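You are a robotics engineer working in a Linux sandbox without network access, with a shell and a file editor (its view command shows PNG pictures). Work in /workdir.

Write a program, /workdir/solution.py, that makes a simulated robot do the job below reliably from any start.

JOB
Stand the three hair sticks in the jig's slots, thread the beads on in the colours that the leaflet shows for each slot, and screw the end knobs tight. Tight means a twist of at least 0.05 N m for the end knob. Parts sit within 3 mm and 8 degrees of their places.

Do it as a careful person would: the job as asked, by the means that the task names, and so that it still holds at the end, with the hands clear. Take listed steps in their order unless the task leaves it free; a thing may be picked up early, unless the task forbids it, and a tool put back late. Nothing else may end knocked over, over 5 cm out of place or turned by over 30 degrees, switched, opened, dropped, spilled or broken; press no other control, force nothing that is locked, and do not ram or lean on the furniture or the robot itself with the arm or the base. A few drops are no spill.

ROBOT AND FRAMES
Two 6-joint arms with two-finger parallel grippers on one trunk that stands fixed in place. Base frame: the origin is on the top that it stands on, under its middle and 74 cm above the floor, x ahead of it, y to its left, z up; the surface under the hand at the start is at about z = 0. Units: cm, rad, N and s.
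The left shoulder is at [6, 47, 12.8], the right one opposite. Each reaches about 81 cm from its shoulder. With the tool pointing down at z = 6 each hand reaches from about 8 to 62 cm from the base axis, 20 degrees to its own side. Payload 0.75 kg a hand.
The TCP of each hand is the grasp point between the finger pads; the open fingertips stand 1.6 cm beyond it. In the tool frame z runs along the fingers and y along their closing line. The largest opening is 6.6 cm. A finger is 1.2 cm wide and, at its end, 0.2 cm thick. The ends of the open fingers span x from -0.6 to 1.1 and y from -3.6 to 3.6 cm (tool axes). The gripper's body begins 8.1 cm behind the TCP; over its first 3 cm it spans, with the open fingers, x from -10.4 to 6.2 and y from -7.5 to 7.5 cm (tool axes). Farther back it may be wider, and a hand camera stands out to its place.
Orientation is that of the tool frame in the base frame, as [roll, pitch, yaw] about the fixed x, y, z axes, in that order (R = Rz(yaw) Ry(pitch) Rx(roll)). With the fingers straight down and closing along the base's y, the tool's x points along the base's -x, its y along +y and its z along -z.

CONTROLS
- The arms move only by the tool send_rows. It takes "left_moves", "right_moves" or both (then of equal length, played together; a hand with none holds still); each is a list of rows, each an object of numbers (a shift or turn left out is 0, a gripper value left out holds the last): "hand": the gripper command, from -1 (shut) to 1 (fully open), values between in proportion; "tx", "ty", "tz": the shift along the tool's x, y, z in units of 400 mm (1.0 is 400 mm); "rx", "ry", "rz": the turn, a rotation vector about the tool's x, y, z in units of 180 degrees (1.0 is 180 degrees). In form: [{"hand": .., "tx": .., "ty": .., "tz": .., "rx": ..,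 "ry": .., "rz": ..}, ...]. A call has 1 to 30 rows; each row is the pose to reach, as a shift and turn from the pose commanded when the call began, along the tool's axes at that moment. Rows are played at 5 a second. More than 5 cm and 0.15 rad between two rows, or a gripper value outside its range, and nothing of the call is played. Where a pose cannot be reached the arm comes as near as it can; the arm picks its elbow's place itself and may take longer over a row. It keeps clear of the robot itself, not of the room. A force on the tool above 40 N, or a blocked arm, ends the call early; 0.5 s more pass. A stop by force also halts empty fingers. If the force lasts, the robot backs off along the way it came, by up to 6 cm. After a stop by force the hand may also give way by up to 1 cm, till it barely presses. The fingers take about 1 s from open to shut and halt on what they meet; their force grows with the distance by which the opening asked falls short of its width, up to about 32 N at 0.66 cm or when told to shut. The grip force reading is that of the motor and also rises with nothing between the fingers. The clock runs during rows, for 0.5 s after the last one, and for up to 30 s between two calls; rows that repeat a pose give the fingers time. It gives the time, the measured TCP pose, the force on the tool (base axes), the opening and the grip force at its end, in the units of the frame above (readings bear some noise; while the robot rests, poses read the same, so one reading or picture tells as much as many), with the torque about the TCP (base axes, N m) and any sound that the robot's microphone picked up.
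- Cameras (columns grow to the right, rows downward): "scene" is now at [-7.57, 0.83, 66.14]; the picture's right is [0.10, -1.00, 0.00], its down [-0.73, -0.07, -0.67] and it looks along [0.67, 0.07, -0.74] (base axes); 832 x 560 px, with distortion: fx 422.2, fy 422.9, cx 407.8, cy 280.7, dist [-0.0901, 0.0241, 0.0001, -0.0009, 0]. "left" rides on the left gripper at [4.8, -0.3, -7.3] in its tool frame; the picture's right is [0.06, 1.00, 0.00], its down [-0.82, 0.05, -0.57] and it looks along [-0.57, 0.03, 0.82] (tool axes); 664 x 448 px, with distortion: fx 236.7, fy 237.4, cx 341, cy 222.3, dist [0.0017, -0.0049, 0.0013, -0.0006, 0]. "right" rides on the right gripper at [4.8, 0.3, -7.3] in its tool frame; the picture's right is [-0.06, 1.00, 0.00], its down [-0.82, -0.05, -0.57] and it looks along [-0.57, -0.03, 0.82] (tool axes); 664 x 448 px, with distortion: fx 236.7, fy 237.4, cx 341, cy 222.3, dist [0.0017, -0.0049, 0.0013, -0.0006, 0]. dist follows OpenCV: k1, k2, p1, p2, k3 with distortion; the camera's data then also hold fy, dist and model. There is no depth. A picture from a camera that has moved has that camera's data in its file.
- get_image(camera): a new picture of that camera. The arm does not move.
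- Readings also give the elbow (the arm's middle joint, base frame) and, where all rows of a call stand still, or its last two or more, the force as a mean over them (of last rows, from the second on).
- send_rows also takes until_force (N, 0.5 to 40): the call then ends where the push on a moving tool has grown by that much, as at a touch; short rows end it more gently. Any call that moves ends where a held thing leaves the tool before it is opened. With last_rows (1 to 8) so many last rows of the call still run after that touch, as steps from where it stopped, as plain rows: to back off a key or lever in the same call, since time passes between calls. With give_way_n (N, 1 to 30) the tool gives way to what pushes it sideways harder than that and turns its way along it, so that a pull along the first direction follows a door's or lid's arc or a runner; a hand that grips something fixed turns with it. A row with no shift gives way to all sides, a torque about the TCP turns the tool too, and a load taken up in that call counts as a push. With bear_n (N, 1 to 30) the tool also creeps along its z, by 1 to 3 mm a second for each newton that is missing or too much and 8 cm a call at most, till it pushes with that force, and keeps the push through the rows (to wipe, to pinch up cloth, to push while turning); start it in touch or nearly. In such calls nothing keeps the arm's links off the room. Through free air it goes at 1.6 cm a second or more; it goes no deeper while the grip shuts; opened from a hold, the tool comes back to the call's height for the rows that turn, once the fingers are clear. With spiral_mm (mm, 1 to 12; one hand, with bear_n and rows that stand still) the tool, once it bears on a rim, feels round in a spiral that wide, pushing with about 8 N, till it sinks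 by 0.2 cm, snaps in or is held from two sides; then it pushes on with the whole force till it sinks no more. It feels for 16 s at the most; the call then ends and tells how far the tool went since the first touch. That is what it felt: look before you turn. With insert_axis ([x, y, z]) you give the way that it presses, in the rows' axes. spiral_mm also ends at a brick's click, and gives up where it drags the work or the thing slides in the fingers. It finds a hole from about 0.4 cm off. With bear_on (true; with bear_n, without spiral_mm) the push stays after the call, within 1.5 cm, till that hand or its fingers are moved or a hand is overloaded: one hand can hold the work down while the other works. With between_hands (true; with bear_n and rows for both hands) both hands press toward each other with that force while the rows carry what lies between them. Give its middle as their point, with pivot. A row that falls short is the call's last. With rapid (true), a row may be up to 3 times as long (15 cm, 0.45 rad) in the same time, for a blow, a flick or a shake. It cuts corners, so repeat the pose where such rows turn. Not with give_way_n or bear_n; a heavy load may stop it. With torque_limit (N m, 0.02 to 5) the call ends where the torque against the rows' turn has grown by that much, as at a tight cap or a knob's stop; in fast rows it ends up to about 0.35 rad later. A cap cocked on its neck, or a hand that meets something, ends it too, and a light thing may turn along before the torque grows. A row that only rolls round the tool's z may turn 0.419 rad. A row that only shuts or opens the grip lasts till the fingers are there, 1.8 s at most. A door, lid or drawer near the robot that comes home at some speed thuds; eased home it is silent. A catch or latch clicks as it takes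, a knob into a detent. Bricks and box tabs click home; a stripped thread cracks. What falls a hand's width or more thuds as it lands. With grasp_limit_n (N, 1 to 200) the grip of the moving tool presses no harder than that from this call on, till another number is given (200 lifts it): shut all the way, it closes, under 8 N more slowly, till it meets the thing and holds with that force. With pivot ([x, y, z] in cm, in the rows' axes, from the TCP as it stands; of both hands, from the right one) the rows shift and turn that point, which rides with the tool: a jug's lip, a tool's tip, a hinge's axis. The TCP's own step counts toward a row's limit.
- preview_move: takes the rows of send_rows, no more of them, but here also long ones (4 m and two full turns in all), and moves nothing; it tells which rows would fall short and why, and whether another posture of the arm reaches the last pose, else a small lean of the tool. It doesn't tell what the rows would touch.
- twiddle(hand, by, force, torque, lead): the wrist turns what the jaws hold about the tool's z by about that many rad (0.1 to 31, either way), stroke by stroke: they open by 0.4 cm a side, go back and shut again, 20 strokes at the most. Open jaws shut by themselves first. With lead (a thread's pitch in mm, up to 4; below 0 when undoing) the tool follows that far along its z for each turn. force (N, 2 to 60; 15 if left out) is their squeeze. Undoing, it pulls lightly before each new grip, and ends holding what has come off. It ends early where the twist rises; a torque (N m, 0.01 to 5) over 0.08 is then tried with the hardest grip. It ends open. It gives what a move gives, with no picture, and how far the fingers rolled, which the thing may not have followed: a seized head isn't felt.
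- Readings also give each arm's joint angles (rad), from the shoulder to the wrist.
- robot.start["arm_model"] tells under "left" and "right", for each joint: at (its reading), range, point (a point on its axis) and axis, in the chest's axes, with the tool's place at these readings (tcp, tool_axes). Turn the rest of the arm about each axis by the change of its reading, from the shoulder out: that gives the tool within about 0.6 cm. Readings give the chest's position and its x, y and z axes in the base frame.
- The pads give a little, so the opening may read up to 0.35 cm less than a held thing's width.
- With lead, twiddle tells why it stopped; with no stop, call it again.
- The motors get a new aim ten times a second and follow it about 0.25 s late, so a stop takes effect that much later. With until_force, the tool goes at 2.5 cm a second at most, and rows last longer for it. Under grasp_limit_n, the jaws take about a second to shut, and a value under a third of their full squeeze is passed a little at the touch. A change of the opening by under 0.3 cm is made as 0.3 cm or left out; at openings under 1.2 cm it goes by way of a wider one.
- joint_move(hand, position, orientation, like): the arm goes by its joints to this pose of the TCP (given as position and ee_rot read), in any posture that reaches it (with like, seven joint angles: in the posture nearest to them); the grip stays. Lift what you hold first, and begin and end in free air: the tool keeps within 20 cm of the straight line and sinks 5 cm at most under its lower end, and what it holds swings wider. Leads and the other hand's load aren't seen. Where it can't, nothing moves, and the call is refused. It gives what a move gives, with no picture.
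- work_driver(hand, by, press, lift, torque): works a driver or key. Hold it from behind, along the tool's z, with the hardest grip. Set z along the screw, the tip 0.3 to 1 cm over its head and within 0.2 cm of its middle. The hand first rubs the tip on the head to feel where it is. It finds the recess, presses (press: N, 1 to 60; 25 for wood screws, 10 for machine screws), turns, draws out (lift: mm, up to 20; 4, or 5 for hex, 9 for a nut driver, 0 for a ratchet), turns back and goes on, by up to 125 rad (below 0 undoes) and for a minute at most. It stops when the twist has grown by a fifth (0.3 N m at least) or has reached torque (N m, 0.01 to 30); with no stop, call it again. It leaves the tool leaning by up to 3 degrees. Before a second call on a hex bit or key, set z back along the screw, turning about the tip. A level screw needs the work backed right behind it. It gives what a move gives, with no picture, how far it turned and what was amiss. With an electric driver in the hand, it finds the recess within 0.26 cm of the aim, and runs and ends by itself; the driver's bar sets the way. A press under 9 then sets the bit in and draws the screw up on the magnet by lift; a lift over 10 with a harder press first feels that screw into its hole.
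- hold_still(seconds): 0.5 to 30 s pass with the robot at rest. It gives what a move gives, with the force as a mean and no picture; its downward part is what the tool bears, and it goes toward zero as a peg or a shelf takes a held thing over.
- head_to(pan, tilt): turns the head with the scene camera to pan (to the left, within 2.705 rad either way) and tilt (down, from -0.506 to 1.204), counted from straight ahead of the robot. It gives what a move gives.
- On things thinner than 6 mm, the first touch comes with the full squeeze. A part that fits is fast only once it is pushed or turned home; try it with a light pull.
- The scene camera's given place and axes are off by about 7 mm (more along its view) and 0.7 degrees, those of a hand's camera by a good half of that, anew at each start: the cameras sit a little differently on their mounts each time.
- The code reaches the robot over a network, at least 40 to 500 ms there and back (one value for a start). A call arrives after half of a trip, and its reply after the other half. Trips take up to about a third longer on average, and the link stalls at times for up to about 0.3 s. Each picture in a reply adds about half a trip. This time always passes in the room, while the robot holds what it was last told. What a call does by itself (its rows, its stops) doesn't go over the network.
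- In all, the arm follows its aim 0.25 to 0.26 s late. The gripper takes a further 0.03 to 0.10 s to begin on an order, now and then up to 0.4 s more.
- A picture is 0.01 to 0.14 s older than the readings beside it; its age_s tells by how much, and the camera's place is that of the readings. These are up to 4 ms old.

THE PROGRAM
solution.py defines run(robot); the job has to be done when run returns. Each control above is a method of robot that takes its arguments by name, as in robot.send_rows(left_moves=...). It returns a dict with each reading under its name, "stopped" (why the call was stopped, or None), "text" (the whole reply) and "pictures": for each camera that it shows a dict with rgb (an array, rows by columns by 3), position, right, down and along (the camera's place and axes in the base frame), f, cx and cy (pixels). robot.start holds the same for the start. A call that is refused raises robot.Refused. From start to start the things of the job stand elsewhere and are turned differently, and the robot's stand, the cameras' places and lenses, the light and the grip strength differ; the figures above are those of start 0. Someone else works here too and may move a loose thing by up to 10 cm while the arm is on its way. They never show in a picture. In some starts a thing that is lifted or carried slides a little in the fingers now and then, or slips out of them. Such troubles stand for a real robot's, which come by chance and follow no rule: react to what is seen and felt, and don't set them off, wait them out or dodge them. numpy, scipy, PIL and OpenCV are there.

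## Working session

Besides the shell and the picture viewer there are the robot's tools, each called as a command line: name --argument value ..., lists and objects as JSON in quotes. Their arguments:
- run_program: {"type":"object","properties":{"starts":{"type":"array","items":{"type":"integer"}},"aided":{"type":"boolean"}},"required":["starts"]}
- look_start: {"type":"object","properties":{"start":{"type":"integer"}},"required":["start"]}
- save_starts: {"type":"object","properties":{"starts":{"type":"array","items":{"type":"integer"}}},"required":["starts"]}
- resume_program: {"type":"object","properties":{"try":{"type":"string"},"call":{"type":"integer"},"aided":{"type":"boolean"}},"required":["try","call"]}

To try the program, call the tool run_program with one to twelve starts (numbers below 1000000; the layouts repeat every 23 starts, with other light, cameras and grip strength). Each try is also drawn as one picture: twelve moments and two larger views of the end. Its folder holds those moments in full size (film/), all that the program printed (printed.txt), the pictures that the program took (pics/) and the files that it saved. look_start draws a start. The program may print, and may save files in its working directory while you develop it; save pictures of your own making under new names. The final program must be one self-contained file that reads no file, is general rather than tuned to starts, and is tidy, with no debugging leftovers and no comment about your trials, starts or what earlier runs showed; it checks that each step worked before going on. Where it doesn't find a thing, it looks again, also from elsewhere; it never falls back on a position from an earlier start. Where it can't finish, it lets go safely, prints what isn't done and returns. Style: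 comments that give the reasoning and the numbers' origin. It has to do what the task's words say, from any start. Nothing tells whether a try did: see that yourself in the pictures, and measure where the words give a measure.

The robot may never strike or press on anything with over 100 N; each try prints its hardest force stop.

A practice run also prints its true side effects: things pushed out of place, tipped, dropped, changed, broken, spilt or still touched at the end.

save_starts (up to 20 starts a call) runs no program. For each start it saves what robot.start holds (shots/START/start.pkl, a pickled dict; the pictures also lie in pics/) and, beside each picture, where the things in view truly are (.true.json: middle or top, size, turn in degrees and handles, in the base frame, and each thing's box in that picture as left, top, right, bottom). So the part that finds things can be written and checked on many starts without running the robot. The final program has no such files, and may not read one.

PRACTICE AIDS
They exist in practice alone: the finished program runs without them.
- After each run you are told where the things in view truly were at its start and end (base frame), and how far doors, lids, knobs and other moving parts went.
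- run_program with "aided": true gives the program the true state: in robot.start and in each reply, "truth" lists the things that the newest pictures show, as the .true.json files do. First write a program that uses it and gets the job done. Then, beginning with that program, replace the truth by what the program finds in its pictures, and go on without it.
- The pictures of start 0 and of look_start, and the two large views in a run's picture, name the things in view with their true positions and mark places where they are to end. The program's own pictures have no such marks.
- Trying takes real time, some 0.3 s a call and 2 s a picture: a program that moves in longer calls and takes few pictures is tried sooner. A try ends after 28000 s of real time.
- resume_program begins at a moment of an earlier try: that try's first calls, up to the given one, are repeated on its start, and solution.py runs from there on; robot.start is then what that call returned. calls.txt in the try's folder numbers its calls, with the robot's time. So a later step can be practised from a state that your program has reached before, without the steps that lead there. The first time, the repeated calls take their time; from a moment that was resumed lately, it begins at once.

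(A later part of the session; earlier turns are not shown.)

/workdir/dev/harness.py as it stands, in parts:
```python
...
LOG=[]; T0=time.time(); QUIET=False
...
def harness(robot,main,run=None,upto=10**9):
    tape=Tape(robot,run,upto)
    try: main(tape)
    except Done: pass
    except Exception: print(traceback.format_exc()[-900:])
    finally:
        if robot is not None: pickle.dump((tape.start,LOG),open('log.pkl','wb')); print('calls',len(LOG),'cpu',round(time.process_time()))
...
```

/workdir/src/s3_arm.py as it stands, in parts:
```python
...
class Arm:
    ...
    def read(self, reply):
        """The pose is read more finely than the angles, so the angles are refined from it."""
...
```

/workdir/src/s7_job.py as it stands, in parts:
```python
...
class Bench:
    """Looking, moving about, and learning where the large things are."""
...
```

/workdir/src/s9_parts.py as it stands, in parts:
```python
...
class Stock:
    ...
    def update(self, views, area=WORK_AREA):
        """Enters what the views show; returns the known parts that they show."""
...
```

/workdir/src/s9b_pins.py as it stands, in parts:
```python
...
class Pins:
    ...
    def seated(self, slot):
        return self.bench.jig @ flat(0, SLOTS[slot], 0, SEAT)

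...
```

```bash
cd /workdir; cat src/s9b_pins.py src/s9z_run.py; cat dev/y1.py dev/harness.py dev/rec.py dev/sub.py dev/g4.py dev/t1.py dev/lib.py
```

```text
# ---------------------------------------------------------------- beads and knobs on the sticks

BEAD_FLOOR = 10.2       # along a stick, where the lowest bead rests on the collar
STROKE = 2.8            # the last joint turns by 3.05 either way; turning down tightens


def bead_on(stick, layer):
    return stick @ pose(position=(0, 0, BEAD_FLOOR + BEAD * (layer + 0.5)))


def side_match(view, frame, kind):
    """How much the near wall of a bead at frame has a kind's colour, 0 to 1."""
    eye = inverse(frame) @ view.camera[:, 3]
    points = np.vstack([ring(0.75, z, 12, heading(eye))[[-1, 0, 1]] for z in (-0.2, 0.1, 0.3)])
    return float(likeness(np.median(tones(sample(view.image, view.project(apply(frame, points)))), 0), kind))


def warmth(view):
    """Yellow against blue: about -0.3 on the mat and 0.6 on brass."""
    return np.float32(np.clip(view.image @ [0.5, 0.5, -1], -40, 80) / 120)


def find_tip(view, stick):
    """Leans a standing stick till its pin ends where the brass does. Gives a score to 0.6 too."""
    frame, tip = inverse(view.camera) @ stick, apply(stick, (0, 0, STICK_LENGTH))
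    points, pixels, normals = solid_edges([BRASS_WORK[0]], spacing=0.5, held=True)(view, frame)
    onward = normals @ unit(view.project(tip) - view.project(tip - UP))
    end, sides = onward > 0.5, np.abs(onward) < 0.3
    shifts = np.array(list(itertools.product(np.arange(-0.7, 0.7, 0.02), np.arange(-0.7, 0.7, 0.02), [0])))
    trials, warm = pixels + (view.project(tip + shifts) - view.project(tip))[:, None], warmth(view)
    score = (sample(warm, trials - 1.3 * normals) - sample(warm, trials + 1.3 * normals)) @ (
        end / end.sum() + sides / sides.sum()) / 2
    lean = swing(stick[:3, 2], tip + shifts[score.argmax()] - stick[:3, 3])
    return pose(lean @ stick[:3, :3], stick[:3, 3]), score.max()


class Pins:
    """Threads beads on the standing sticks and screws the knobs on, all with the left hand."""

    def __init__(self, bench, picker, pattern):
        self.bench, self.arm, self.picker, self.pattern = bench, bench.left, picker, pattern
        self.turned = {}                    # by slot, how far a knob that has caught its thread was turned

    def seated(self, slot):
        return self.bench.jig @ flat(0, SLOTS[slot], 0, SEAT)

    def over_pin(self, stick, height):
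        """The tool pose that holds the part's foot on the pin's line, height above its tip."""
        part = self.picker.held
        level = pointing_down((0, 0, 0), heading(self.bench.jig[:, 0]))[:3, :3]
        rotation = swing(level @ part.frame[:3, 2], stick[:3, 2]) @ level
        return pose(rotation, apply(stick, (0, 0, STICK_LENGTH + height)) - rotation @ apply(part.frame, (0, 0, -0.6)))

    def aim(self, slot):
        """Brings the part just over the pin, which leans a little in its slot. Returns the stick's pose.

        Part and pin are seen in one picture, so the camera's and the arm's errors mostly cancel.
        A blue bead fades into the mat, so the part is first seen against the jig."""
        bench, arm, stick = self.bench, self.arm, self.seated(slot)
        bench.travel(arm, moved(self.over_pin(stick, 4), bench.jig[:3, :3] @ (-8.5, np.copysign(2.9, -SLOTS[slot]), 0)))
        views = [bench.look(arm)]
        bench.travel(arm, self.over_pin(stick, 4.5))
        arm.reach(self.over_pin(stick, 4), 0.2)
        views.append(bench.look(arm))
        if not self.picker.sight_held(arm, views):
            raise Trouble("the part was not made out in the hand")
        stick, score = find_tip(views[-1], stick)
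        note("pin", score, apply(inverse(self.seated(slot)) @ stick, (0, 0, STICK_LENGTH)))
        if score < 0.15:
            raise Trouble(f"the pin in slot {slot + 1} was not made out")
        arm.go(self.over_pin(stick, 1.5), speed=0.6)
        arm.reach(self.over_pin(stick, 0.45), (0.06, 0.06, 0.2), 0.4)
        note("aimed", arm.miss(self.over_pin(stick, 0.45)))
        return stick

    def bead_is_on(self, slot, layer):
        """Whether the topmost thing on the pin has the bead's outline, at its height, and its colour."""
        bench, arm, stick = self.bench, self.arm, self.seated(slot)
        bench.travel(arm, pointing_down(apply(stick, (0, 0, STICK_LENGTH + 4.5)), heading(stick[:, 0])), 3.0)
        view = bench.look(arm)
        bead = Part(self.pattern[slot][layer], bead_on(find_tip(view, stick)[0], layer))
        fit = max((Fit(solid_edges([bead.outline], spacing=1.5), [(view, view.camera)], bead.frame @ flat(0, 0, yaw),
                       [0.06, 0.06, 0.05, 0.02, 0.02, 0.2], (5, 2, 1.5)) for yaw in (0, 0.5, 1)), key=lambda fit: fit.support)
        # A bead's sides mirror the jig and the pin hides the far part of its top.
        top = ring(0.52, 0.6, 12, heading(inverse(fit.frame) @ view.camera[:, 3]))[np.arange(-4, 5)]
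        tone = np.median(tones(sample(view.image, view.project(apply(fit.frame, top)))), 0)
        note("on", bead.kind, fit.support, likeness(tone, bead.kind), tone)
        return fit.support > 0.45 and likeness(tone, bead.kind) > 0.08

    def lower(self, stick, heights, slack):
        """The soft arm lags its command by more than slack when the bead is held up."""
        for height in heights:
            self.arm.go(self.over_pin(stick, height), speed=0.4, free=False)
            note("  down", height, self.arm.miss(self.over_pin(stick, height)))
            if self.arm.miss(self.over_pin(stick, height))[2] < -slack:
                raise Trouble("the bead did not slide down the pin")

    def thread(self, slot, layer):
        """Slides the held bead down to just over its seat and lets go."""
        bench, arm = self.bench, self.arm
        stick = self.aim(slot)
        self.lower(stick, (-0.55, -0.9, -1.4), 0.35)
        view = bench.look(arm)
        tip = arm.tool() @ self.picker.held.frame
        brass = np.median(sample(warmth(view), view.project(apply(tip, ring(0.1, 0.7, 8)))))
        note("through", brass)
        self.lower(stick, np.linspace(-1.4, -1.4 - BEAD * (LAYERS - 1 - layer), LAYERS - layer)[1:], 0.6)
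        clear = self.over_pin(stick, 2.9)
        arm.grip(2.8)
        self.picker.held = None
        bench.load = ()
        arm.go(clear, speed=1.5)
        self.bench.room.things["stood", slot] = stick_points(stick[:3, 3], 0.8, 16.7)

    def start_knob(self, slot):
        """Presses the knob on the thread and turns it. It has caught if the beads rise with it."""
        bench, arm = self.bench, self.arm
        stick = self.aim(slot)
        arm.grip(0, grasp_limit_n=200)
        arm.go(self.over_pin(stick, -0.45), speed=0.25, free=False)
        pressed, start = arm.tool(), arm.q[5]
        note("pressed", arm.miss(self.over_pin(stick, -0.45)), arm.reply["left_force"])
        arm.roll(-STROKE, 0.25, torque_limit=0.05)
        arm.relax()
        rest = arm.tool()
        arm.go(moved(rest, BEAD * UP), speed=0.4, free=False)
        view, rise = bench.look(arm), arm.tool()[2, 3] - pressed[2, 3]
        shift = (arm.tool() @ self.picker.held.frame - pressed @ self.picker.held.frame)[:3, 3]
        stayed, risen = (np.mean([side_match(view, bead_on(moved(stick, s), layer), self.pattern[slot][layer])
                                  for layer in range(LAYERS)]) for s in (0, shift))
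        note("caught?", rise, stayed, risen)
        if risen < stayed:
            raise Trouble("the knob did not catch the thread")
        self.turned[slot] = start - arm.q[5]
        arm.go(rest, speed=0.4, free=False)
        self.picker.held = None
        bench.load = ()
        self.bench.room.things["stood", slot] = stick_points(stick[:3, 3], 0.8, 18.1)

    def take_knob(self, slot, raised):
        """Shuts the fingers on a knob that is on its pin, with the wrist turned back for a stroke."""
        bench, arm, stick = self.bench, self.arm, self.seated(slot)
        # The knob starts 0.4 above the beads and needs about 38 rad to come down on them.
        foot = BEAD_FLOOR + LAYERS * BEAD + 0.4 * max(0, 1 - self.turned[slot] / 38)
        knob = Part("knob", stick @ pose(position=(0, 0, foot + 0.6)))
        level = SEAT + BEAD_FLOOR + LAYERS * BEAD + 0.42 + raised + FINGERTIP
        if norm(arm.tool()[:3, 3] - knob.place) > 2:
            bench.travel(arm, pointing_down(knob.place + 4.5 * UP), 3.2)
            arm.go(pointing_down(np.r_[knob.place[:2], level]), speed=0.8)
        arm.grip(3.2)
        arm.roll(STROKE, 0.4)
        view = bench.look(arm)
        fit = Fit(knob.edges(), [(view, view.camera)], knob.frame, [0.3, 0.3, 0.05, 0.02, 0.02, 0], (16, 4, 2, 1.5))
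        note("knob", fit.support, colour_match(view, inverse(view.camera) @ fit.frame, "knob"), fit.frame[:3, 3] - knob.place)
        if fit.support < 0.4:
            raise Trouble("the knob was not made out on its pin")
        tool = pointing_down(np.r_[fit.frame[:2, 3], level], heading(arm.tool()[:, 1]) - np.pi / 2)
        arm.reach(tool @ pose(position=(-0.05, 0, 0)), (0.08, 0.15, 0.12), 0.3)
        arm.grip(0, grasp_limit_n=200)
        note("regrip", arm.miss(tool), arm.width, arm.squeeze)
        arm.relax()

    def tighten(self, slot):
        """Strokes till the twist rises, then slow turns well past the 0.05 N m asked.

        The fingers slip at about 0.13 N m, so they stop at 0.09."""
        arm, raised = self.arm, 0.0
        try:
            for _ in range(16):
                self.take_knob(slot, raised)
                if not arm.holds(1.27):     # wider than a squeezed knob: the fingers are on the top bead
                    raised += 0.15 * (arm.width > 1)
                    continue
                start = arm.q[5]
                free = arm.roll(1 - STROKE, 0.22, torque_limit=0.04) and arm.roll(-STROKE, 0.1, torque_limit=0.04)
                self.turned[slot] += start - arm.q[5]
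                note("stroke", free, self.turned[slot], arm.width, arm.reply["left_ft_torque"][2])
                if not free and arm.q[5] > 1 - STROKE and self.snug():
                    return
        finally:
            arm.grip(3.2)
        raise Trouble("the knob did not come tight")

    def snug(self):
        """Tight means that the twist twice ends a slow turn, and at the same angle."""
        arm, ends = self.arm, []
        for _ in range(2):
            arm.roll(min(arm.command[5] + 0.25, 2.95), 0.1)
            if arm.roll(max(arm.command[5] - 1.2, -2.95), 0.05, torque_limit=0.09):
                note("snug: no stop", arm.q[5], arm.reply["left_ft_torque"][2])
                return False
            ends.append(arm.q[5])
            note("snug", arm.q[5], arm.width, arm.reply["left_ft_torque"][2])
        arm.roll(min(arm.command[5] + 0.22, 2.95), 0.1)       # back to the middle of the blade's play in its slot
        return abs(ends[0] - ends[1]) < 0.3 and arm.holds(1.27)


# ---------------------------------------------------------------- the job

class Job:
    def __init__(self, robot):
        self.robot, self.bench = robot, Bench(robot)
        self.sticks, self.stock = Sticks(self.bench), Stock(self.bench)
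        self.picker, self.pins = Picker(self.bench, self.stock), None
        # The leaflet's order: all sticks, then the beads layer by layer, then the knobs.
        self.to_do = ([("find the kit and read the leaflet", self.survey, ())]
                      + [(f"stand a stick in slot {slot + 1}", self.stand, (slot,)) for slot in (2, 1, 0)]
                      + [(f"thread bead {layer + 1} in slot {slot + 1}", self.thread, (slot, layer))
                         for layer in range(LAYERS) for slot in range(3)]
                      + [(f"screw the knob tight in slot {slot + 1}", self.screw, (slot,)) for slot in range(3)])

    def survey(self, attempt):
        bench = self.bench
        scene = bench.prepare()
        if not self.sticks.find(scene):
            raise Trouble("the rack was not found")
        self.stock.update([scene] + bench.calibrate(bench.left))
        note("stock", [(part.kind, part.score, part.place[:2].round()) for part in self.stock.parts])
        self.pins = Pins(bench, self.picker, read_leaflet(bench))

    def stand(self, attempt, slot):
        self.sticks.stand(slot)

    def supply(self, attempt, kind):
        """A part that has failed twice is set down and taken afresh."""
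        for arm in self.bench.arms:
            if self.picker.held and arm.holds() and (attempt % 2 == 0 or arm is self.bench.right
                                                     or self.picker.held.frame[2, 2] > -0.93):
                self.picker.put_down(arm)
        if not self.picker.held:
            self.picker.fetch(kind)

    def thread(self, attempt, slot, layer):
        if attempt and not self.picker.held and self.pins.bead_is_on(slot, layer):
            return
        self.supply(attempt, self.pins.pattern[slot][layer])
        self.pins.thread(slot, layer)
        if not self.pins.bead_is_on(slot, layer):
            raise Trouble("the bead is not on the stick")

    def screw(self, attempt, slot):
        if slot not in self.pins.turned:
            self.supply(attempt, "knob")
            self.pins.start_knob(slot)
        self.pins.tighten(slot)
        self.draw_back()

    def draw_back(self):
        """Straight up is clear everywhere, also with a bead on its pin or a stick in its slot."""
        bench = self.bench
        if not any(arm.holds() for arm in bench.arms):
            self.picker.held = self.sticks.held = None
            bench.load = ()
        for arm in bench.arms:
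            height = arm.tool()[2, 3]
            if height < 21.5:
                arm.follow(bench.room.lift(arm, arm.q, 22 if height > 9 else height + 5), speed=1.5, free=False)

    def work(self):
        while self.to_do:
            what, step, arguments = self.to_do[0]
            note("==", what, self.bench.left.reply["time_s"], checkpoint(self))
            for attempt in range(7):
                try:
                    step(attempt, *arguments)
                    break
                except (Trouble, self.robot.Refused) as trouble:
                    print(f"While trying to {what}: {trouble}.")
                    note("TROUBLE", trouble)
                    self.draw_back()
            else:
                return
            self.to_do.pop(0)

    def finish(self):
        for arm in self.bench.arms:
            if self.picker.held and arm.holds():
                self.picker.put_down(arm)
        for arm in self.bench.arms:
            self.bench.park(arm)


def run(robot):
    job = Job(robot)
    for stage in (job.work, job.finish):
        try:
            stage()
        except (Trouble, robot.Refused) as trouble:
            print(f"Gave up: {trouble}.")
    print("Not done: " + "; ".join(what for what, _, _ in job.to_do) if job.to_do else "The job is done.")
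exec(open('/workdir/dev/harness.py').read())
_run=run
_work=Job.draw_back
def run(robot): harness(robot,_run)
exec(open('/workdir/dev/lib.py').read())
import os,time,traceback,copy
LOG=[]; T0=time.time(); QUIET=False
def fmt(w):
    if isinstance(w,(float,np.floating)): return '%.2f'%w
    if isinstance(w,(list,tuple)): return '['+' '.join(fmt(x) for x in w)+']'
    return str(w)
def note(*words):
    line='%d| '%len(LOG)+' '.join(fmt(w) for w in words)
    if QUIET is not None:
        with open(NOTES,'a') as f: f.write(line+'\n')
    else: print(line)
NOTES='notes.txt'
def strip(r):
    r=dict(r)
    if 'pictures' in r: r['pictures']={k:{a:b for a,b in p.items() if a!='rgb'} for k,p in r['pictures'].items()}
    return r
def load_log(run):
    start,log=pickle.load(open(f'/workdir/runs/{run}/log.pkl','rb')); return start,log
class Done(BaseException): pass
class Tape:
    """Replays the first calls of an earlier run, then goes live; logs everything."""
    def __init__(s,robot,run=None,upto=10**9):
        s.robot=robot; s.old=[]; s.truth=[]
        if run: s.start,s.old=load_log(run); s.old=s.old[:upto]
        else: s.start=robot.start
        s.Refused=getattr(robot,'Refused',KeyError)
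    def __getattr__(s,name):
        def call(**kw):
            if len(LOG)<len(s.old):
                n,k,r,jpg=s.old[len(LOG)]
                if n!=name: print('REPLAY MISMATCH',len(LOG),n,name); raise Done()
                LOG.append((n,k,r,jpg)); r=copy.deepcopy(r)
                for c,f in jpg.items(): r['pictures'][c]['rgb']=cv2.imdecode(f,1)
            else:
                if s.robot is None: raise Done()
                r=getattr(s.robot,name)(**kw)
                LOG.append((name,kw,strip(r),{c:cv2.imencode('.png',np.asarray(p['rgb']),[cv2.IMWRITE_PNG_COMPRESSION,1])[1] for c,p in r.get('pictures',{}).items()}))
                if r.get('stopped'): note('STOPPED',name,r['stopped'])
            if r.get('truth'): s.truth=r['truth']
            return r
        return call
def near_truth(tape,p,word=''):
    c=[t for t in tape.truth if word in t['name']]
    if not c: return None
    t=min(c,key=lambda t:norm(np.subtract(t['centre'],p))); return t['name'],t['centre'],t['yaw'],t['tilt'],t['foot_top_z']
def harness(robot,main,run=None,upto=10**9):
    tape=Tape(robot,run,upto)
    try: main(tape)
    except Done: pass
    except Exception: print(traceback.format_exc()[-900:])
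    finally:
        if robot is not None: pickle.dump((tape.start,LOG),open('log.pkl','wb')); print('calls',len(LOG),'cpu',round(time.process_time()))
import io
class _P(pickle.Pickler):
    def persistent_id(s,o):
        if isinstance(o,Tape): return 'TAPE'
        if isinstance(o,type) and globals().get(o.__name__) is o: return o.__name__
class _U(pickle.Unpickler):
    def persistent_load(s,n): return s.tape if n=='TAPE' else globals()[n]
BASE=[0]
def checkpoint(obj,folder='.'):
    n=BASE[0]+len(LOG)
    with open(f'{folder}/cp{n}.pkl','wb') as f: _P(f).dump(obj)
    return n
def restore(tape,run,n):
    u=_U(open(f'/workdir/runs/{run}/cp{n}.pkl','rb')); u.tape=tape; BASE[0]=n
    return u.load()
def views_of(run):
    """(index, camera, picture dict with rgb) of a logged run"""
    for i,(n,k,r,jpg) in enumerate(load_log(run)[1]):
        for c,f in jpg.items(): yield i,c,dict(r['pictures'][c],rgb=cv2.imdecode(f,1))
"""record(runs, Class, method): replays runs with the code as it was and keeps the arguments of a method"""
exec(open('/workdir/dev/harness.py').read())
def record(runs,cls,name,keep):
    global NOTES,checkpoint
    NOTES='/dev/null'; checkpoint=lambda o:0; D=[]; old=getattr(cls,name)
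    def spy(s,*a):
        item=keep(s,*a); item['n']=len(LOG); item['run']=r; D.append(item)
        out=old(s,*a); item['out']=out if isinstance(out,(np.ndarray,bool,np.bool_)) else None; return out
    setattr(cls,name,spy)
    for r in runs:
        LOG.clear(); RANDOM.bit_generator.state=np.random.default_rng(0).bit_generator.state; harness(None,run,r)
    setattr(cls,name,old); return D
def sub(path,*pairs):
    path='/workdir/src/'+path; s=open(path).read()
    for a,b in pairs:
        assert s.count(a)==1,(path,a,s.count(a))
        s=s.replace(a,b)
    open(path,'w').write(s)
def between(path,start,end,new):
    path='/workdir/src/'+path; s=open(path).read()
    assert s.count(start)==1,(start,s.count(start))
    i=s.index(start); j=s.index(end,i+len(start)) if end else len(s)
    open(path,'w').write(s[:i]+new+s[j:])
exec(open('/workdir/dev/harness.py').read())
ims=[]; box=eval(sys.argv[3]) if len(sys.argv)>3 else (290,110,390,240); s=float(sys.argv[4]) if len(sys.argv)>4 else 3
for run in sys.argv[1].split(','):
  for i,c,p in views_of(run):
    if i+1 in eval(sys.argv[2]): ims.append(draw(View(p),[],s,box,text=str(i+1)))
sheet(ims,int(sys.argv[5]) if len(sys.argv)>5 else 5)
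exec(open('/workdir/dev/harness.py').read())
run,word,lo,hi=sys.argv[1],sys.argv[2],int(sys.argv[3]),int(sys.argv[4]); zmin=float(sys.argv[5]) if len(sys.argv)>5 else 0
for i,(n,k,r,jpg) in enumerate(load_log(run)[1]):
    if lo<=i+1<=hi and r.get('truth'): print(i+1,[(t['name'][:5],t['centre'],t['yaw'],t['tilt']) for t in r['truth'] if word in t['name'] and t['centre'][2]>zmin])
import sys,glob,pickle,json
for f in sorted(glob.glob('/workdir/src/s*.py')): exec(compile(open(f).read(),f,'exec'))
np.set_printoptions(precision=2, suppress=True, linewidth=170)
def draw(v,layers,s=3,box=None,gamma=1.,text=None):
    H,W=v.image.shape[:2]
    x0,y0,x1,y1=map(int,box if box is not None else (0,0,W,H))
    src=np.pad((255*np.clip(v.image/255,0,1)**gamma).astype(np.uint8),((200,200),(200,200),(0,0)))
    im=cv2.resize(src[y0+200:y1+200,x0+200:x1+200,::-1].copy(),None,fx=s,fy=s,interpolation=cv2.INTER_CUBIC)
    for U,c in zip(layers,[(0,255,0),(0,0,255),(255,0,255),(255,255,0)]):
        for u in np.reshape(U,(-1,2)):
            if np.all(np.abs(u)<5000): cv2.circle(im,(int((u[0]-x0+.5)*s),int((u[1]-y0+.5)*s)),1,c,-1)
    if text: cv2.putText(im,text,(2,12),0,.45,(0,255,255),1)
    return im
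def sheet(ims,cols,path='/workdir/v/a.png'):
    h=max(i.shape[0] for i in ims); w=max(i.shape[1] for i in ims)
    ims=[np.pad(i,((0,h-i.shape[0]),(0,w-i.shape[1]),(0,0))) for i in ims]
    while len(ims)%cols: ims.append(np.zeros_like(ims[0]))
    cv2.imwrite(path,np.vstack([np.hstack(ims[k:k+cols]) for k in range(0,len(ims),cols)]))
class Start:
    def __init__(s,start): s.start=start
def revive(d):
    v=View.__new__(View); v.__dict__.update(d); return v
def true_jig(J): return flat(33 if J[0,3]<35.5 else 38,17 if J[1,3]<19.5 else 22,0)
def fit_geometry(make,g,S,free,spreads,reaches=(3,2,1.5,1.5),gs=.1):
    """S: list of [view, frame_in_cam]; make(g)->(pieces,rims)"""
    g=np.array(g,float); g0=g.copy()
    def dist(cloud,v,F,px):
        p=v.project(cloud,F); h=p[cv2.convexHull(np.float32(p),returnPoints=False).ravel()]
        o=unit((np.roll(h,-1,0)-h)[:,::-1]*[1,-1]); return (px@o.T-(h*o).sum(1)).max(1)
    def clouds(g): p,r=make(g); return p+[x[0] for x in r]
    for reach in reaches:
        M=[]
        for v,F in S:
            P,uv,n=solid_edges(*make(g),held=True)(v,F); o,c,s=v.profiles(uv,n,reach); off,s=nearest_edges(o,s,reach)
            lab=np.argmin([np.abs(dist(c,v,F,uv)) for c in clouds(g)],0); M.append((uv+off[:,None]*n,lab,s/np.hypot(s,15)))
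        def res(z):
            g1=g.copy(); g1[free]=z[:len(free)]; C=clouds(g1); o=[(g1-g0)/gs]
            for i,((v,F),(px,lab,w)) in enumerate(zip(S,M)):
                x=z[len(free)+6*i:][:6]; o.append(x/(np.array(spreads[i])+1e-4)*.3); d=np.zeros(len(px))
                for k,c in enumerate(C):
                    if (lab==k).any(): d[lab==k]=dist(c,v,F@nudge(x),px[lab==k])
                o.append(d*w)
            return np.concatenate(o)
        s=least_squares(res,np.r_[g[free],np.zeros(6*len(S))],loss='cauchy',f_scale=reach/4,x_scale='jac',max_nfev=15,diff_step=None)
        g[free]=s.x[:len(free)]
        for i in range(len(S)): S[i][1]=S[i][1]@nudge(s.x[len(free)+6*i:][:6])
        print(g.round(3).tolist(),np.median(np.abs(s.fun)).round(2))
    return g
def pic(run,n,cam):
    p=json.load(open(f'/workdir/runs/{run}/pics/{n:03d}_{cam}.json')); p['rgb']=cv2.imread(f'/workdir/runs/{run}/pics/{n:03d}_{cam}.png')[...,::-1].copy(); return View(p)
```

```bash
cd /workdir; ls runs | tail -12; grep -n -E "caught|knob |regrip|stroke|snug|TROUBLE|STOPPED|pressed" runs/022_start1/notes.txt | tail -70; ls runs/022_start4
```

```text
017_start4
017_start5
018_start4
018_start6
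018_start7
019_start0
020_start1
020_start4
021_start1
021_start4
022_start1
022_start4
4:22| stock [[knob 0.91 [48.  9.]] [pink 0.90 [28. -5.]] [green 0.90 [31. -9.]] [green 0.89 [44. 13.]] [knob 0.89 [40.  4.]] [knob 0.88 [32. -2.]] [pink 0.88 [20. 29.]] [white 0.86 [35. 33.]] [white 0.85 [46. 40.]] [yellow 0.81 [40. -2.]] [white 0.78 [35. -8.]] [blue 0.76 [25. 16.]] [knob 0.70 [14. 34.]] [pink 0.67 [35. 47.]] [blue 0.66 [25. 27.]]]
116:353|   is it knob False 0.48 28 0.51 [-0.14 -0.24  0.01] [0. 0. 1.]
123:368|   is it knob False 0.47 26 0.64 [-0.13  0.03  0.01] [ 0. -0.  1.]
181:470| fetch yellow knob 0.70 [14.4 34. ] left [-1.05 0]
183:472|   is it knob False 0.47 26 0.68 [0.19 0.   0.01] [0. 0. 1.]
185:472|   is it knob True 0.77 46 0.87 [ 0.18 -0.06  0.12] [-0.54  0.84 -0.  ]
243:588| == screw the knob tight in slot 1 766.80 588
244:588| fetch knob knob 0.91 [47.6  8.6] left [-1.57 0]
246:590|   is it knob False 1.00 54 0.64 [-0.03 -0.12  0.03] [-0. -0.  1.]
247:593| close knob 1.00 68 [-0.1   0.09  0.1 ]
252:608| pressed [-0.07 -0.07 -0.37] [3.10 -1.50 7.80]
253:612| caught? 1.29 0.07 0.43
254:616| knob 0.84 0.92 [-0.16 -0.15  0.01]
255:618| regrip [-0.07  0.03 -0.04] 1.30 33.20
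256:621| stroke True 9.22 1.30 0.03
257:624| knob 0.99 0.94 [0.04 0.01 0.01]
258:626| regrip [-0.07 -0.08  0.15] 1.27 33.30
259:629| stroke True 14.80 1.27 0.04
260:632| knob 0.93 0.86 [ 0.11  0.14 -0.01]
261:634| regrip [-0.07  0.02 -0.03] 1.30 33.30
262:637| stroke True 20.38 1.30 0.01
263:640| knob 0.88 0.88 [0.11 0.19 0.01]
264:642| regrip [-0.07 -0.04 -0.01] 1.30 33.00
265:645| stroke True 25.97 1.27 0.01
266:648| knob 0.91 0.92 [0.19 0.25 0.  ]
267:650| regrip [-0.07 -0.04  0.13] 1.27 33.10
268:653| stroke True 31.56 1.27 0.02
269:656| knob 0.60 0.15 [ 0.36 -0.11  0.01]
270:659| regrip [-0.09 -0.08 -0.04] 1.27 33.20
271:662| stroke True 37.15 1.25 0.03
272:665| knob 0.95 0.92 [-0.06  0.23  0.01]
273:668| regrip [-0.08 -0.04  0.08] 1.27 32.90
274:670| STOPPED send_rows stopped in row 5 (left hand): the torque grew by the amount asked; the commanded pose is now the measured one
275:670| stroke False 37.95 1.27 -0.01
276:672| STOPPED send_rows stopped in row 12 (left hand): the torque grew by the amount asked; the commanded pose is now the measured one
277:672| snug 1.74 1.27 0.07
278:674| STOPPED send_rows stopped in row 7 (left hand): the torque grew by the amount asked; the commanded pose is now the measured one
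279:674| snug 1.70 1.27 0.07
280:677| == screw the knob tight in slot 2 942.50 677
281:677| fetch knob knob 0.90 [32.4 -2.4] left [-1.05 0]
283:680|   is it knob False 1.00 55 0.70 [-0.03 -0.12 -0.01] [-0. -0.  1.]
284:683| close knob 1.00 67 [ 0.02 -0.01  0.04]
289:697| pressed [ 0.01 -0.   -0.4 ] [2.70 -3.70 3.90]
290:701| caught? 1.08 0.27 0.24
291:701| TROUBLE the knob did not catch the thread
295:714| pressed [-0.24  0.02 -0.29] [2.20 -3.40 9.60]
296:718| caught? 0.62 0.25 0.03
297:718| TROUBLE the knob did not catch the thread
300:725| fetch knob knob 1.00 [23.88 16.31] left [-1.57 0]
302:727|   is it knob False 0.62 33 0.70 [-0.06 -0.26  0.02] [0. 0. 1.]
304:727|   is it knob True 0.98 57 0.42 [-0.03  0.05  0.15] [ 0.05  1.   -0.  ]
305:730| close knob 0.77 57 [0.13 0.02 0.08]
307:738| STOPPED send_rows stopped in row 24 (left hand): the held thing left the tool; the commanded pose is now the measured one
308:738| TROUBLE stopped in row 24 (left hand): the held thing left the tool
309:739| fetch knob knob 0.89 [40.4  4. ] left [-0.79 0]
311:742|   is it knob False 1.00 54 0.68 [ 0.08 -0.12  0.02] [ 0. -0.  1.]
312:745| close knob 1.00 68 [0.01 0.03 0.02]
316:755| TROUBLE the pin in slot 2 was not made out
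319:761| fetch knob knob 1.00 [23.8  20.31] left [-1.31 0]
321:763|   is it knob False 1.00 55 0.59 [ 0.06 -0.15 -0.01] [-0.  0.  1.]
322:766| close knob 1.00 68 [ 0.03  0.   -0.01]
326:775| TROUBLE the pin in slot 2 was not made out
329:780| TROUBLE the pin in slot 2 was not made out
332:786| fetch knob knob 1.00 [23.8  20.31] left [-1.31 0]
334:788|   is it knob False 1.00 55 0.58 [ 0.04 -0.01 -0.01] [0. 0. 1.]
335:791| close knob 1.00 68 [0.02 0.02 0.01]
339:800| TROUBLE the pin in slot 2 was not made out
calls.txt
cp0.pkl
cp155.pkl
cp221.pkl
cp248.pkl
cp26.pkl
cp275.pkl
cp302.pkl
cp328.pkl
cp355.pkl
cp382.pkl
cp407.pkl
cp433.pkl
cp464.pkl
cp489.pkl
cp513.pkl
cp634.pkl
cp738.pkl
cp861.pkl
cp91.pkl
film
film.png
log.pkl
notes.txt
pics
printed.txt
solution.py
```

```bash
cd /workdir; grep -E "caught|knob |regrip|stroke|snug|TROUBLE|STOPPED|pressed" runs/022_start4/notes.txt | tail -130 | cut -c1-110 | head -75
```

```text
634| fetch knob knob 0.89 [43.4  3.8] left [-0.79 0.15]
636|   is it knob False 1.00 56 0.57 [ 0.15 -0.16  0.01] [-0.  0.  1.]
639| close knob 1.00 70 [-0.02  0.01  0.06]
652| fetch knob knob 1.00 [24.85  5.68] left [-1.05 0]
654|   is it knob False 0.98 53 0.83 [ 0.09 -0.12 -0.01] [-0.  0.  1.]
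657| close knob 1.00 68 [ 0.05 -0.01  0.02]
670| pressed [-0.1  -0.02 -0.25] [2.10 -2.00 9.10]
674| caught? 1.32 0.01 0.38
678| knob 0.79 0.94 [ 0.19  0.07 -0.  ]
681| regrip [-0.02 -0.02  0.11] 1.26 32.60
684| stroke True 9.06 1.26 0.03
687| knob 0.92 0.97 [ 0.11 -0.05 -0.01]
689| regrip [-0.02 -0.05  0.  ] 1.27 32.80
692| stroke True 14.65 1.27 0.01
695| knob 0.87 0.97 [ 0.17  0.03 -0.02]
697| regrip [-0.09 -0.05 -0.07] 1.27 33.00
700| stroke True 20.24 1.27 0.01
703| knob 0.90 0.96 [ 0.1   0.09 -0.01]
705| regrip [-0.12  0.02 -0.02] 1.27 33.00
708| stroke True 25.83 1.27 0.00
711| knob 0.93 0.98 [ 0.18  0.14 -0.01]
713| regrip [-0.06 -0.05 -0.03] 1.30 33.00
716| stroke True 31.42 1.28 -0.03
719| knob 0.90 0.98 [ 0.23  0.16 -0.01]
721| regrip [-0.12 -0.01  0.09] 1.30 33.30
724| stroke True 37.00 1.30 0.01
727| knob 0.91 0.95 [ 0.23  0.14 -0.02]
729| regrip [-0.04 -0.   -0.05] 1.30 32.80
731| STOPPED send_rows stopped in row 6 (left hand): the torque grew by the amount asked; the commanded pose i
731| stroke False 38.07 1.30 0.00
733| STOPPED send_rows stopped in row 16 (left hand): the torque grew by the amount asked; the commanded pose 
733| snug 1.25 1.27 0.07
735| STOPPED send_rows stopped in row 9 (left hand): the torque grew by the amount asked; the commanded pose i
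735| snug 1.13 1.27 0.04
738| == screw the knob tight in slot 2 1086.90 738
738| fetch knob knob 0.89 [28.   2.6] left [-1.05 0]
741|   is it knob False 0.96 52 0.81 [-0.02  0.03 -0.03] [-0.  0.  1.]
744| close knob 1.00 68 [-0.    0.02 -0.  ]
759| pressed [-0.09 -0.04 -0.17] [1.20 -1.00 8.00]
763| caught? 1.18 0.00 0.20
767| knob 0.75 0.94 [-0.22  0.12  0.02]
769| regrip [-0.09  0.02 -0.09] 1.27 33.60
772| stroke True 9.19 1.27 0.02
775| knob 0.87 0.93 [-0.11  0.07  0.  ]
777| regrip [-0.03 -0.02  0.01] 1.27 32.90
780| stroke True 14.78 1.27 -0.01
783| knob 0.87 0.86 [-0.06  0.16  0.02]
785| regrip [-0.12 -0.1   0.09] 1.27 32.80
788| stroke True 20.37 1.28 0.04
791| knob 0.80 0.93 [0.21 0.33 0.02]
793| regrip [-0.01 -0.03  0.03] 1.27 33.00
796| stroke True 25.96 1.27 0.03
799| knob 0.93 0.95 [0.17 0.36 0.  ]
801| regrip [-0.11  0.02  0.03] 1.30 33.20
804| stroke True 31.55 1.30 0.01
807| knob 0.67 0.21 [ 0.45 -0.09 -0.  ]
809| regrip [-0.1   0.03 -0.01] 1.26 32.50
812| stroke True 37.15 1.20 0.04
815| knob 0.68 0.30 [ 0.16 -0.13  0.  ]
817| regrip [-0.08 -0.03  0.04] 1.24 33.30
819| STOPPED send_rows stopped in row 4 (left hand): the torque grew by the amount asked; the commanded pose i
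819| stroke False 37.84 1.22 0.01
821| STOPPED send_rows stopped in row 9 (left hand): the held thing left the tool; the commanded pose is now t
822| TROUBLE stopped in row 9 (left hand): the held thing left the tool
829| knob 0.67 0.11 [ 0.52 -0.08 -0.01]
832| regrip [-0.09  0.09  0.1 ] 1.21 32.90
834| STOPPED send_rows stopped in row 4 (left hand): the held thing left the tool; the commanded pose is now t
835| TROUBLE stopped in row 4 (left hand): the held thing left the tool
842| knob 0.72 0.18 [ 0.17 -0.13  0.  ]
845| regrip [ 0.14  0.13 -0.07] 0.00 26.30
849| knob 0.94 0.94 [-0.17  0.1   0.  ]
852| regrip [ 0.04  0.05 -0.06] 1.28 32.60
854| STOPPED send_rows stopped in row 4 (left hand): the torque grew by the amount asked; the commanded pose i
854| stroke False 38.14 1.28 -0.02
856| STOPPED send_rows stopped in row 10 (left hand): the torque grew by the amount asked; the commanded pose 
```

```bash
cd /workdir; python dev/g4.py 022_start4 "(767,783,799,807,815,829,842,849)" "(270,130,410,290)" 2.5 4; cat runs/022_start4/printed.txt | tail -30 | cut -c1-400
```

```text
While trying to thread bead 3 in slot 3: the bead is not on the stick.
While trying to thread bead 4 in slot 3: the bead did not slide down the pin.
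While trying to thread bead 4 in slot 3: the bead did not slide down the pin.
While trying to thread bead 4 in slot 3: the bead is not on the stick.
While trying to thread bead 4 in slot 3: the bead did not slide down the pin.
While trying to screw the knob tight in slot 2: stopped in row 9 (left hand): the held thing left the tool.
While trying to screw the knob tight in slot 2: stopped in row 4 (left hand): the held thing left the tool.
While trying to screw the knob tight in slot 3: stopped in row 9 (left hand): the held thing left the tool.
The job is done.
calls 1013 cpu 34
```

View /workdir/v/a.png

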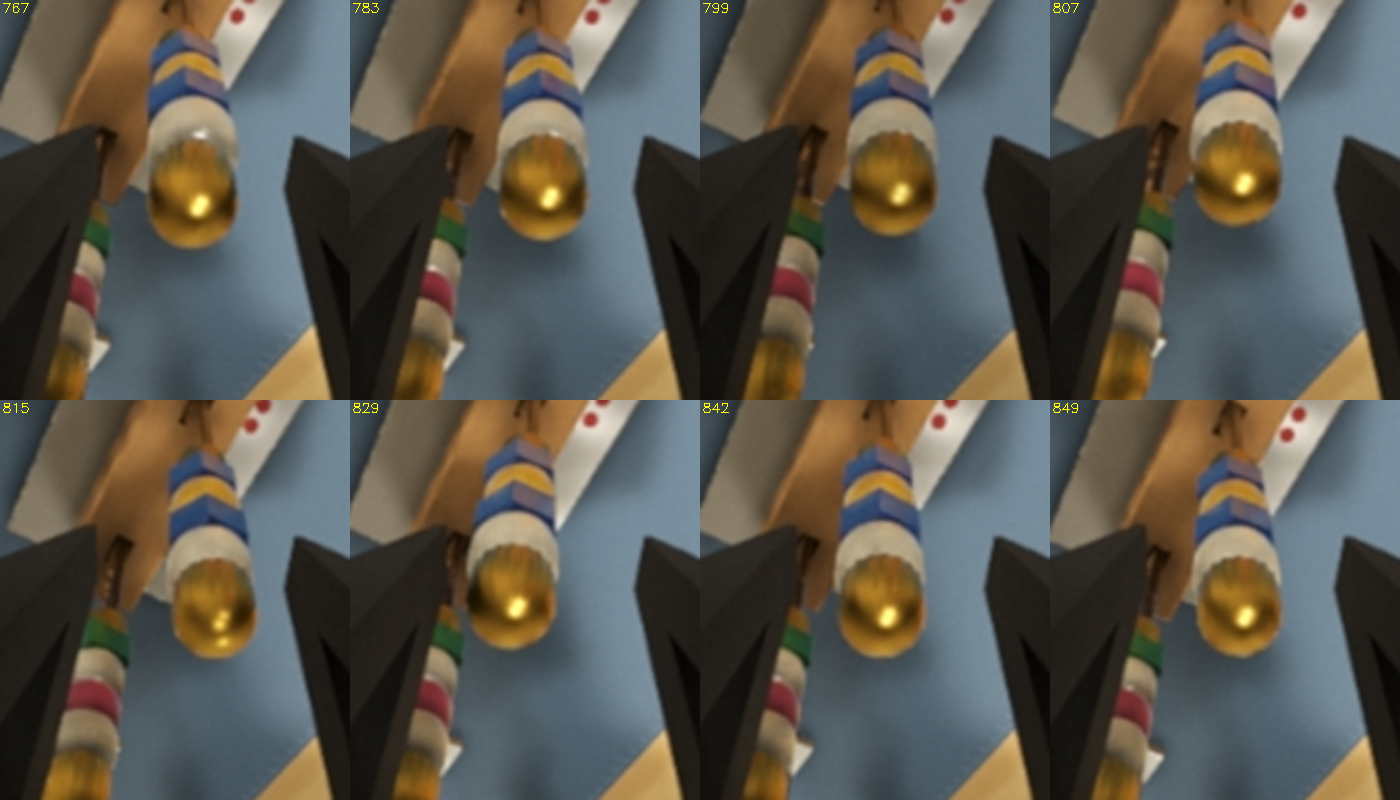

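```bash
cd /workdir; mkdir -p hist; cat src/s*.py > hist/022.py
cat > dev/y1.py <<'E'
exec(open('/workdir/dev/harness.py').read())
_run=run
def run(robot):
    open('code.py','w').write(''.join(open(f).read() for f in sorted(glob.glob('/workdir/src/s*.py'))))
    harness(robot,_run)
E
cp dev/y1.py solution.py
cat > dev/r1.py <<'E'
exec(open('/workdir/dev/rec.py').read())
D=[]; CUR={}
NOTES='/dev/null'; checkpoint=lambda o:0
def wrap_m(name):
    old=getattr(Pins,name)
    def spy(s,*a):
        prev=dict(CUR); 
        if name!='aim' : CUR.update(what=name,args=a,pins=s)
        try: return old(s,*a)
        finally: CUR.clear(); CUR.update(prev)
    setattr(Pins,name,spy)
for n in ('thread','bead_is_on','start_knob','take_knob'): wrap_m(n)
_look=Bench.look
def look(s,arm=None):
    v=_look(s,arm)
    if CUR:
        p=CUR['pins']; slot=CUR['args'][0]
        D.append(dict(run=r,n=len(LOG),what=CUR['what'],args=CUR['args'],view=dict(v.__dict__,image=np.float16(v.image)),stick=p.seated(slot),pattern=p.pattern[slot],turned=p.turned.get(slot),
            tool=arm.tool(),mount=arm.mount,held=None if p.picker.held is None else (p.picker.held.kind,p.picker.held.frame.copy()),truth=s.robot.truth))
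    return v
Bench.look=look
for r in ('022_start1','022_start4'):
    LOG.clear(); RANDOM.bit_generator.state=np.random.default_rng(0).bit_generator.state; harness(None,run,r); print(r,len(LOG),len(D))
pickle.dump(D,open('/workdir/dev/pins022.pkl','wb'))
E
python dev/r1.py | tail -4; grep -h " pin " runs/022_start*/notes.txt | cut -c1-60 | tr '\n' ';'
```

```text
While trying to screw the knob tight in slot 2: stopped in row 4 (left hand): the held thing left the tool.
While trying to screw the knob tight in slot 3: stopped in row 9 (left hand): the held thing left the tool.
The job is done.
022_start4 1013 170
251| pin 0.52 [ 0.24 -0.1  15.5 ];282| pin 0.46 [ 0.    0.02 15.5 ];309| pin 0.45 [-0.2  -0.02 15.5 ];338| pin 0.52 [-0.02  0.02 15.5 ];380| pin 0.48 [ 0.04  0.02 15.5 ];406| pin 0.42 [-0.26 -0.03 15.5 ];432| pin 0.52 [ 0.02  0.02 15.5 ];458| pin 0.39 [ 0.06  0.04 15.5 ];485| pin 0.42 [-0.28 -0.21 15.5 ];512| pin 0.44 [ 0.04  0.02 15.5 ];554| pin 0.67 [ 0.02  0.02 15.5 ];578| pin 0.29 [-0.24 -0.18 15.5 ];604| pin 0.32 [ 0.04  0.02 15.5 ];693| pin 0.35 [ 0.02  0.04 15.5 ];708| pin 0.22 [-0.71 -0.41 15.48];755| pin 0.07 [-0.39  0.59 15.48];755| TROUBLE the pin in slot 2 was not made out;775| pin 0.08 [-0.43  0.69 15.48];775| TROUBLE the pin in slot 2 was not made out;780| pin 0.07 [-0.67  0.69 15.47];780| TROUBLE the pin in slot 2 was not made out;800| pin 0.07 [-0.41 -0.31 15.49];800| TROUBLE the pin in slot 2 was not made out;235| pin 0.51 [ 0.22  0.18 15.5 ];262| pin 0.50 [ 0.02  0.02 15.5 ];289| pin 0.49 [-0.14  0.04 15.5 ];316| pin 0.58 [ 0.22  0.   15.5 ];343| pin 0.54 [ 0.02  0.02 15.5 ];370| pin 0.50 [-0.2   0.06 15.5 ];396| pin 0.57 [ 0.24  0.   15.5 ];422| pin 0.47 [-0.1   0.04 15.5 ];447| pin 0.52 [-0.16 -0.   15.5 ];478| pin 0.49 [ 0.24  0.   15.5 ];503|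 pin 0.60 [-0.2   0.04 15.5 ];527| pin 0.33 [-0.21 -0.5  15.49];536| pin 0.34 [-0.39 -0.54 15.49];564| pin 0.34 [-0.37 -0.5  15.49];597| pin 0.35 [ 0.   -0.34 15.5 ];622| pin 0.38 [ 0.36  0.28 15.49];666| pin 0.33 [ 0.22  0.   15.5 ];753| pin 0.34 [-0.24  0.04 15.5 ];891| pin 0.31 [ 0.34  0.3  15.49];
```

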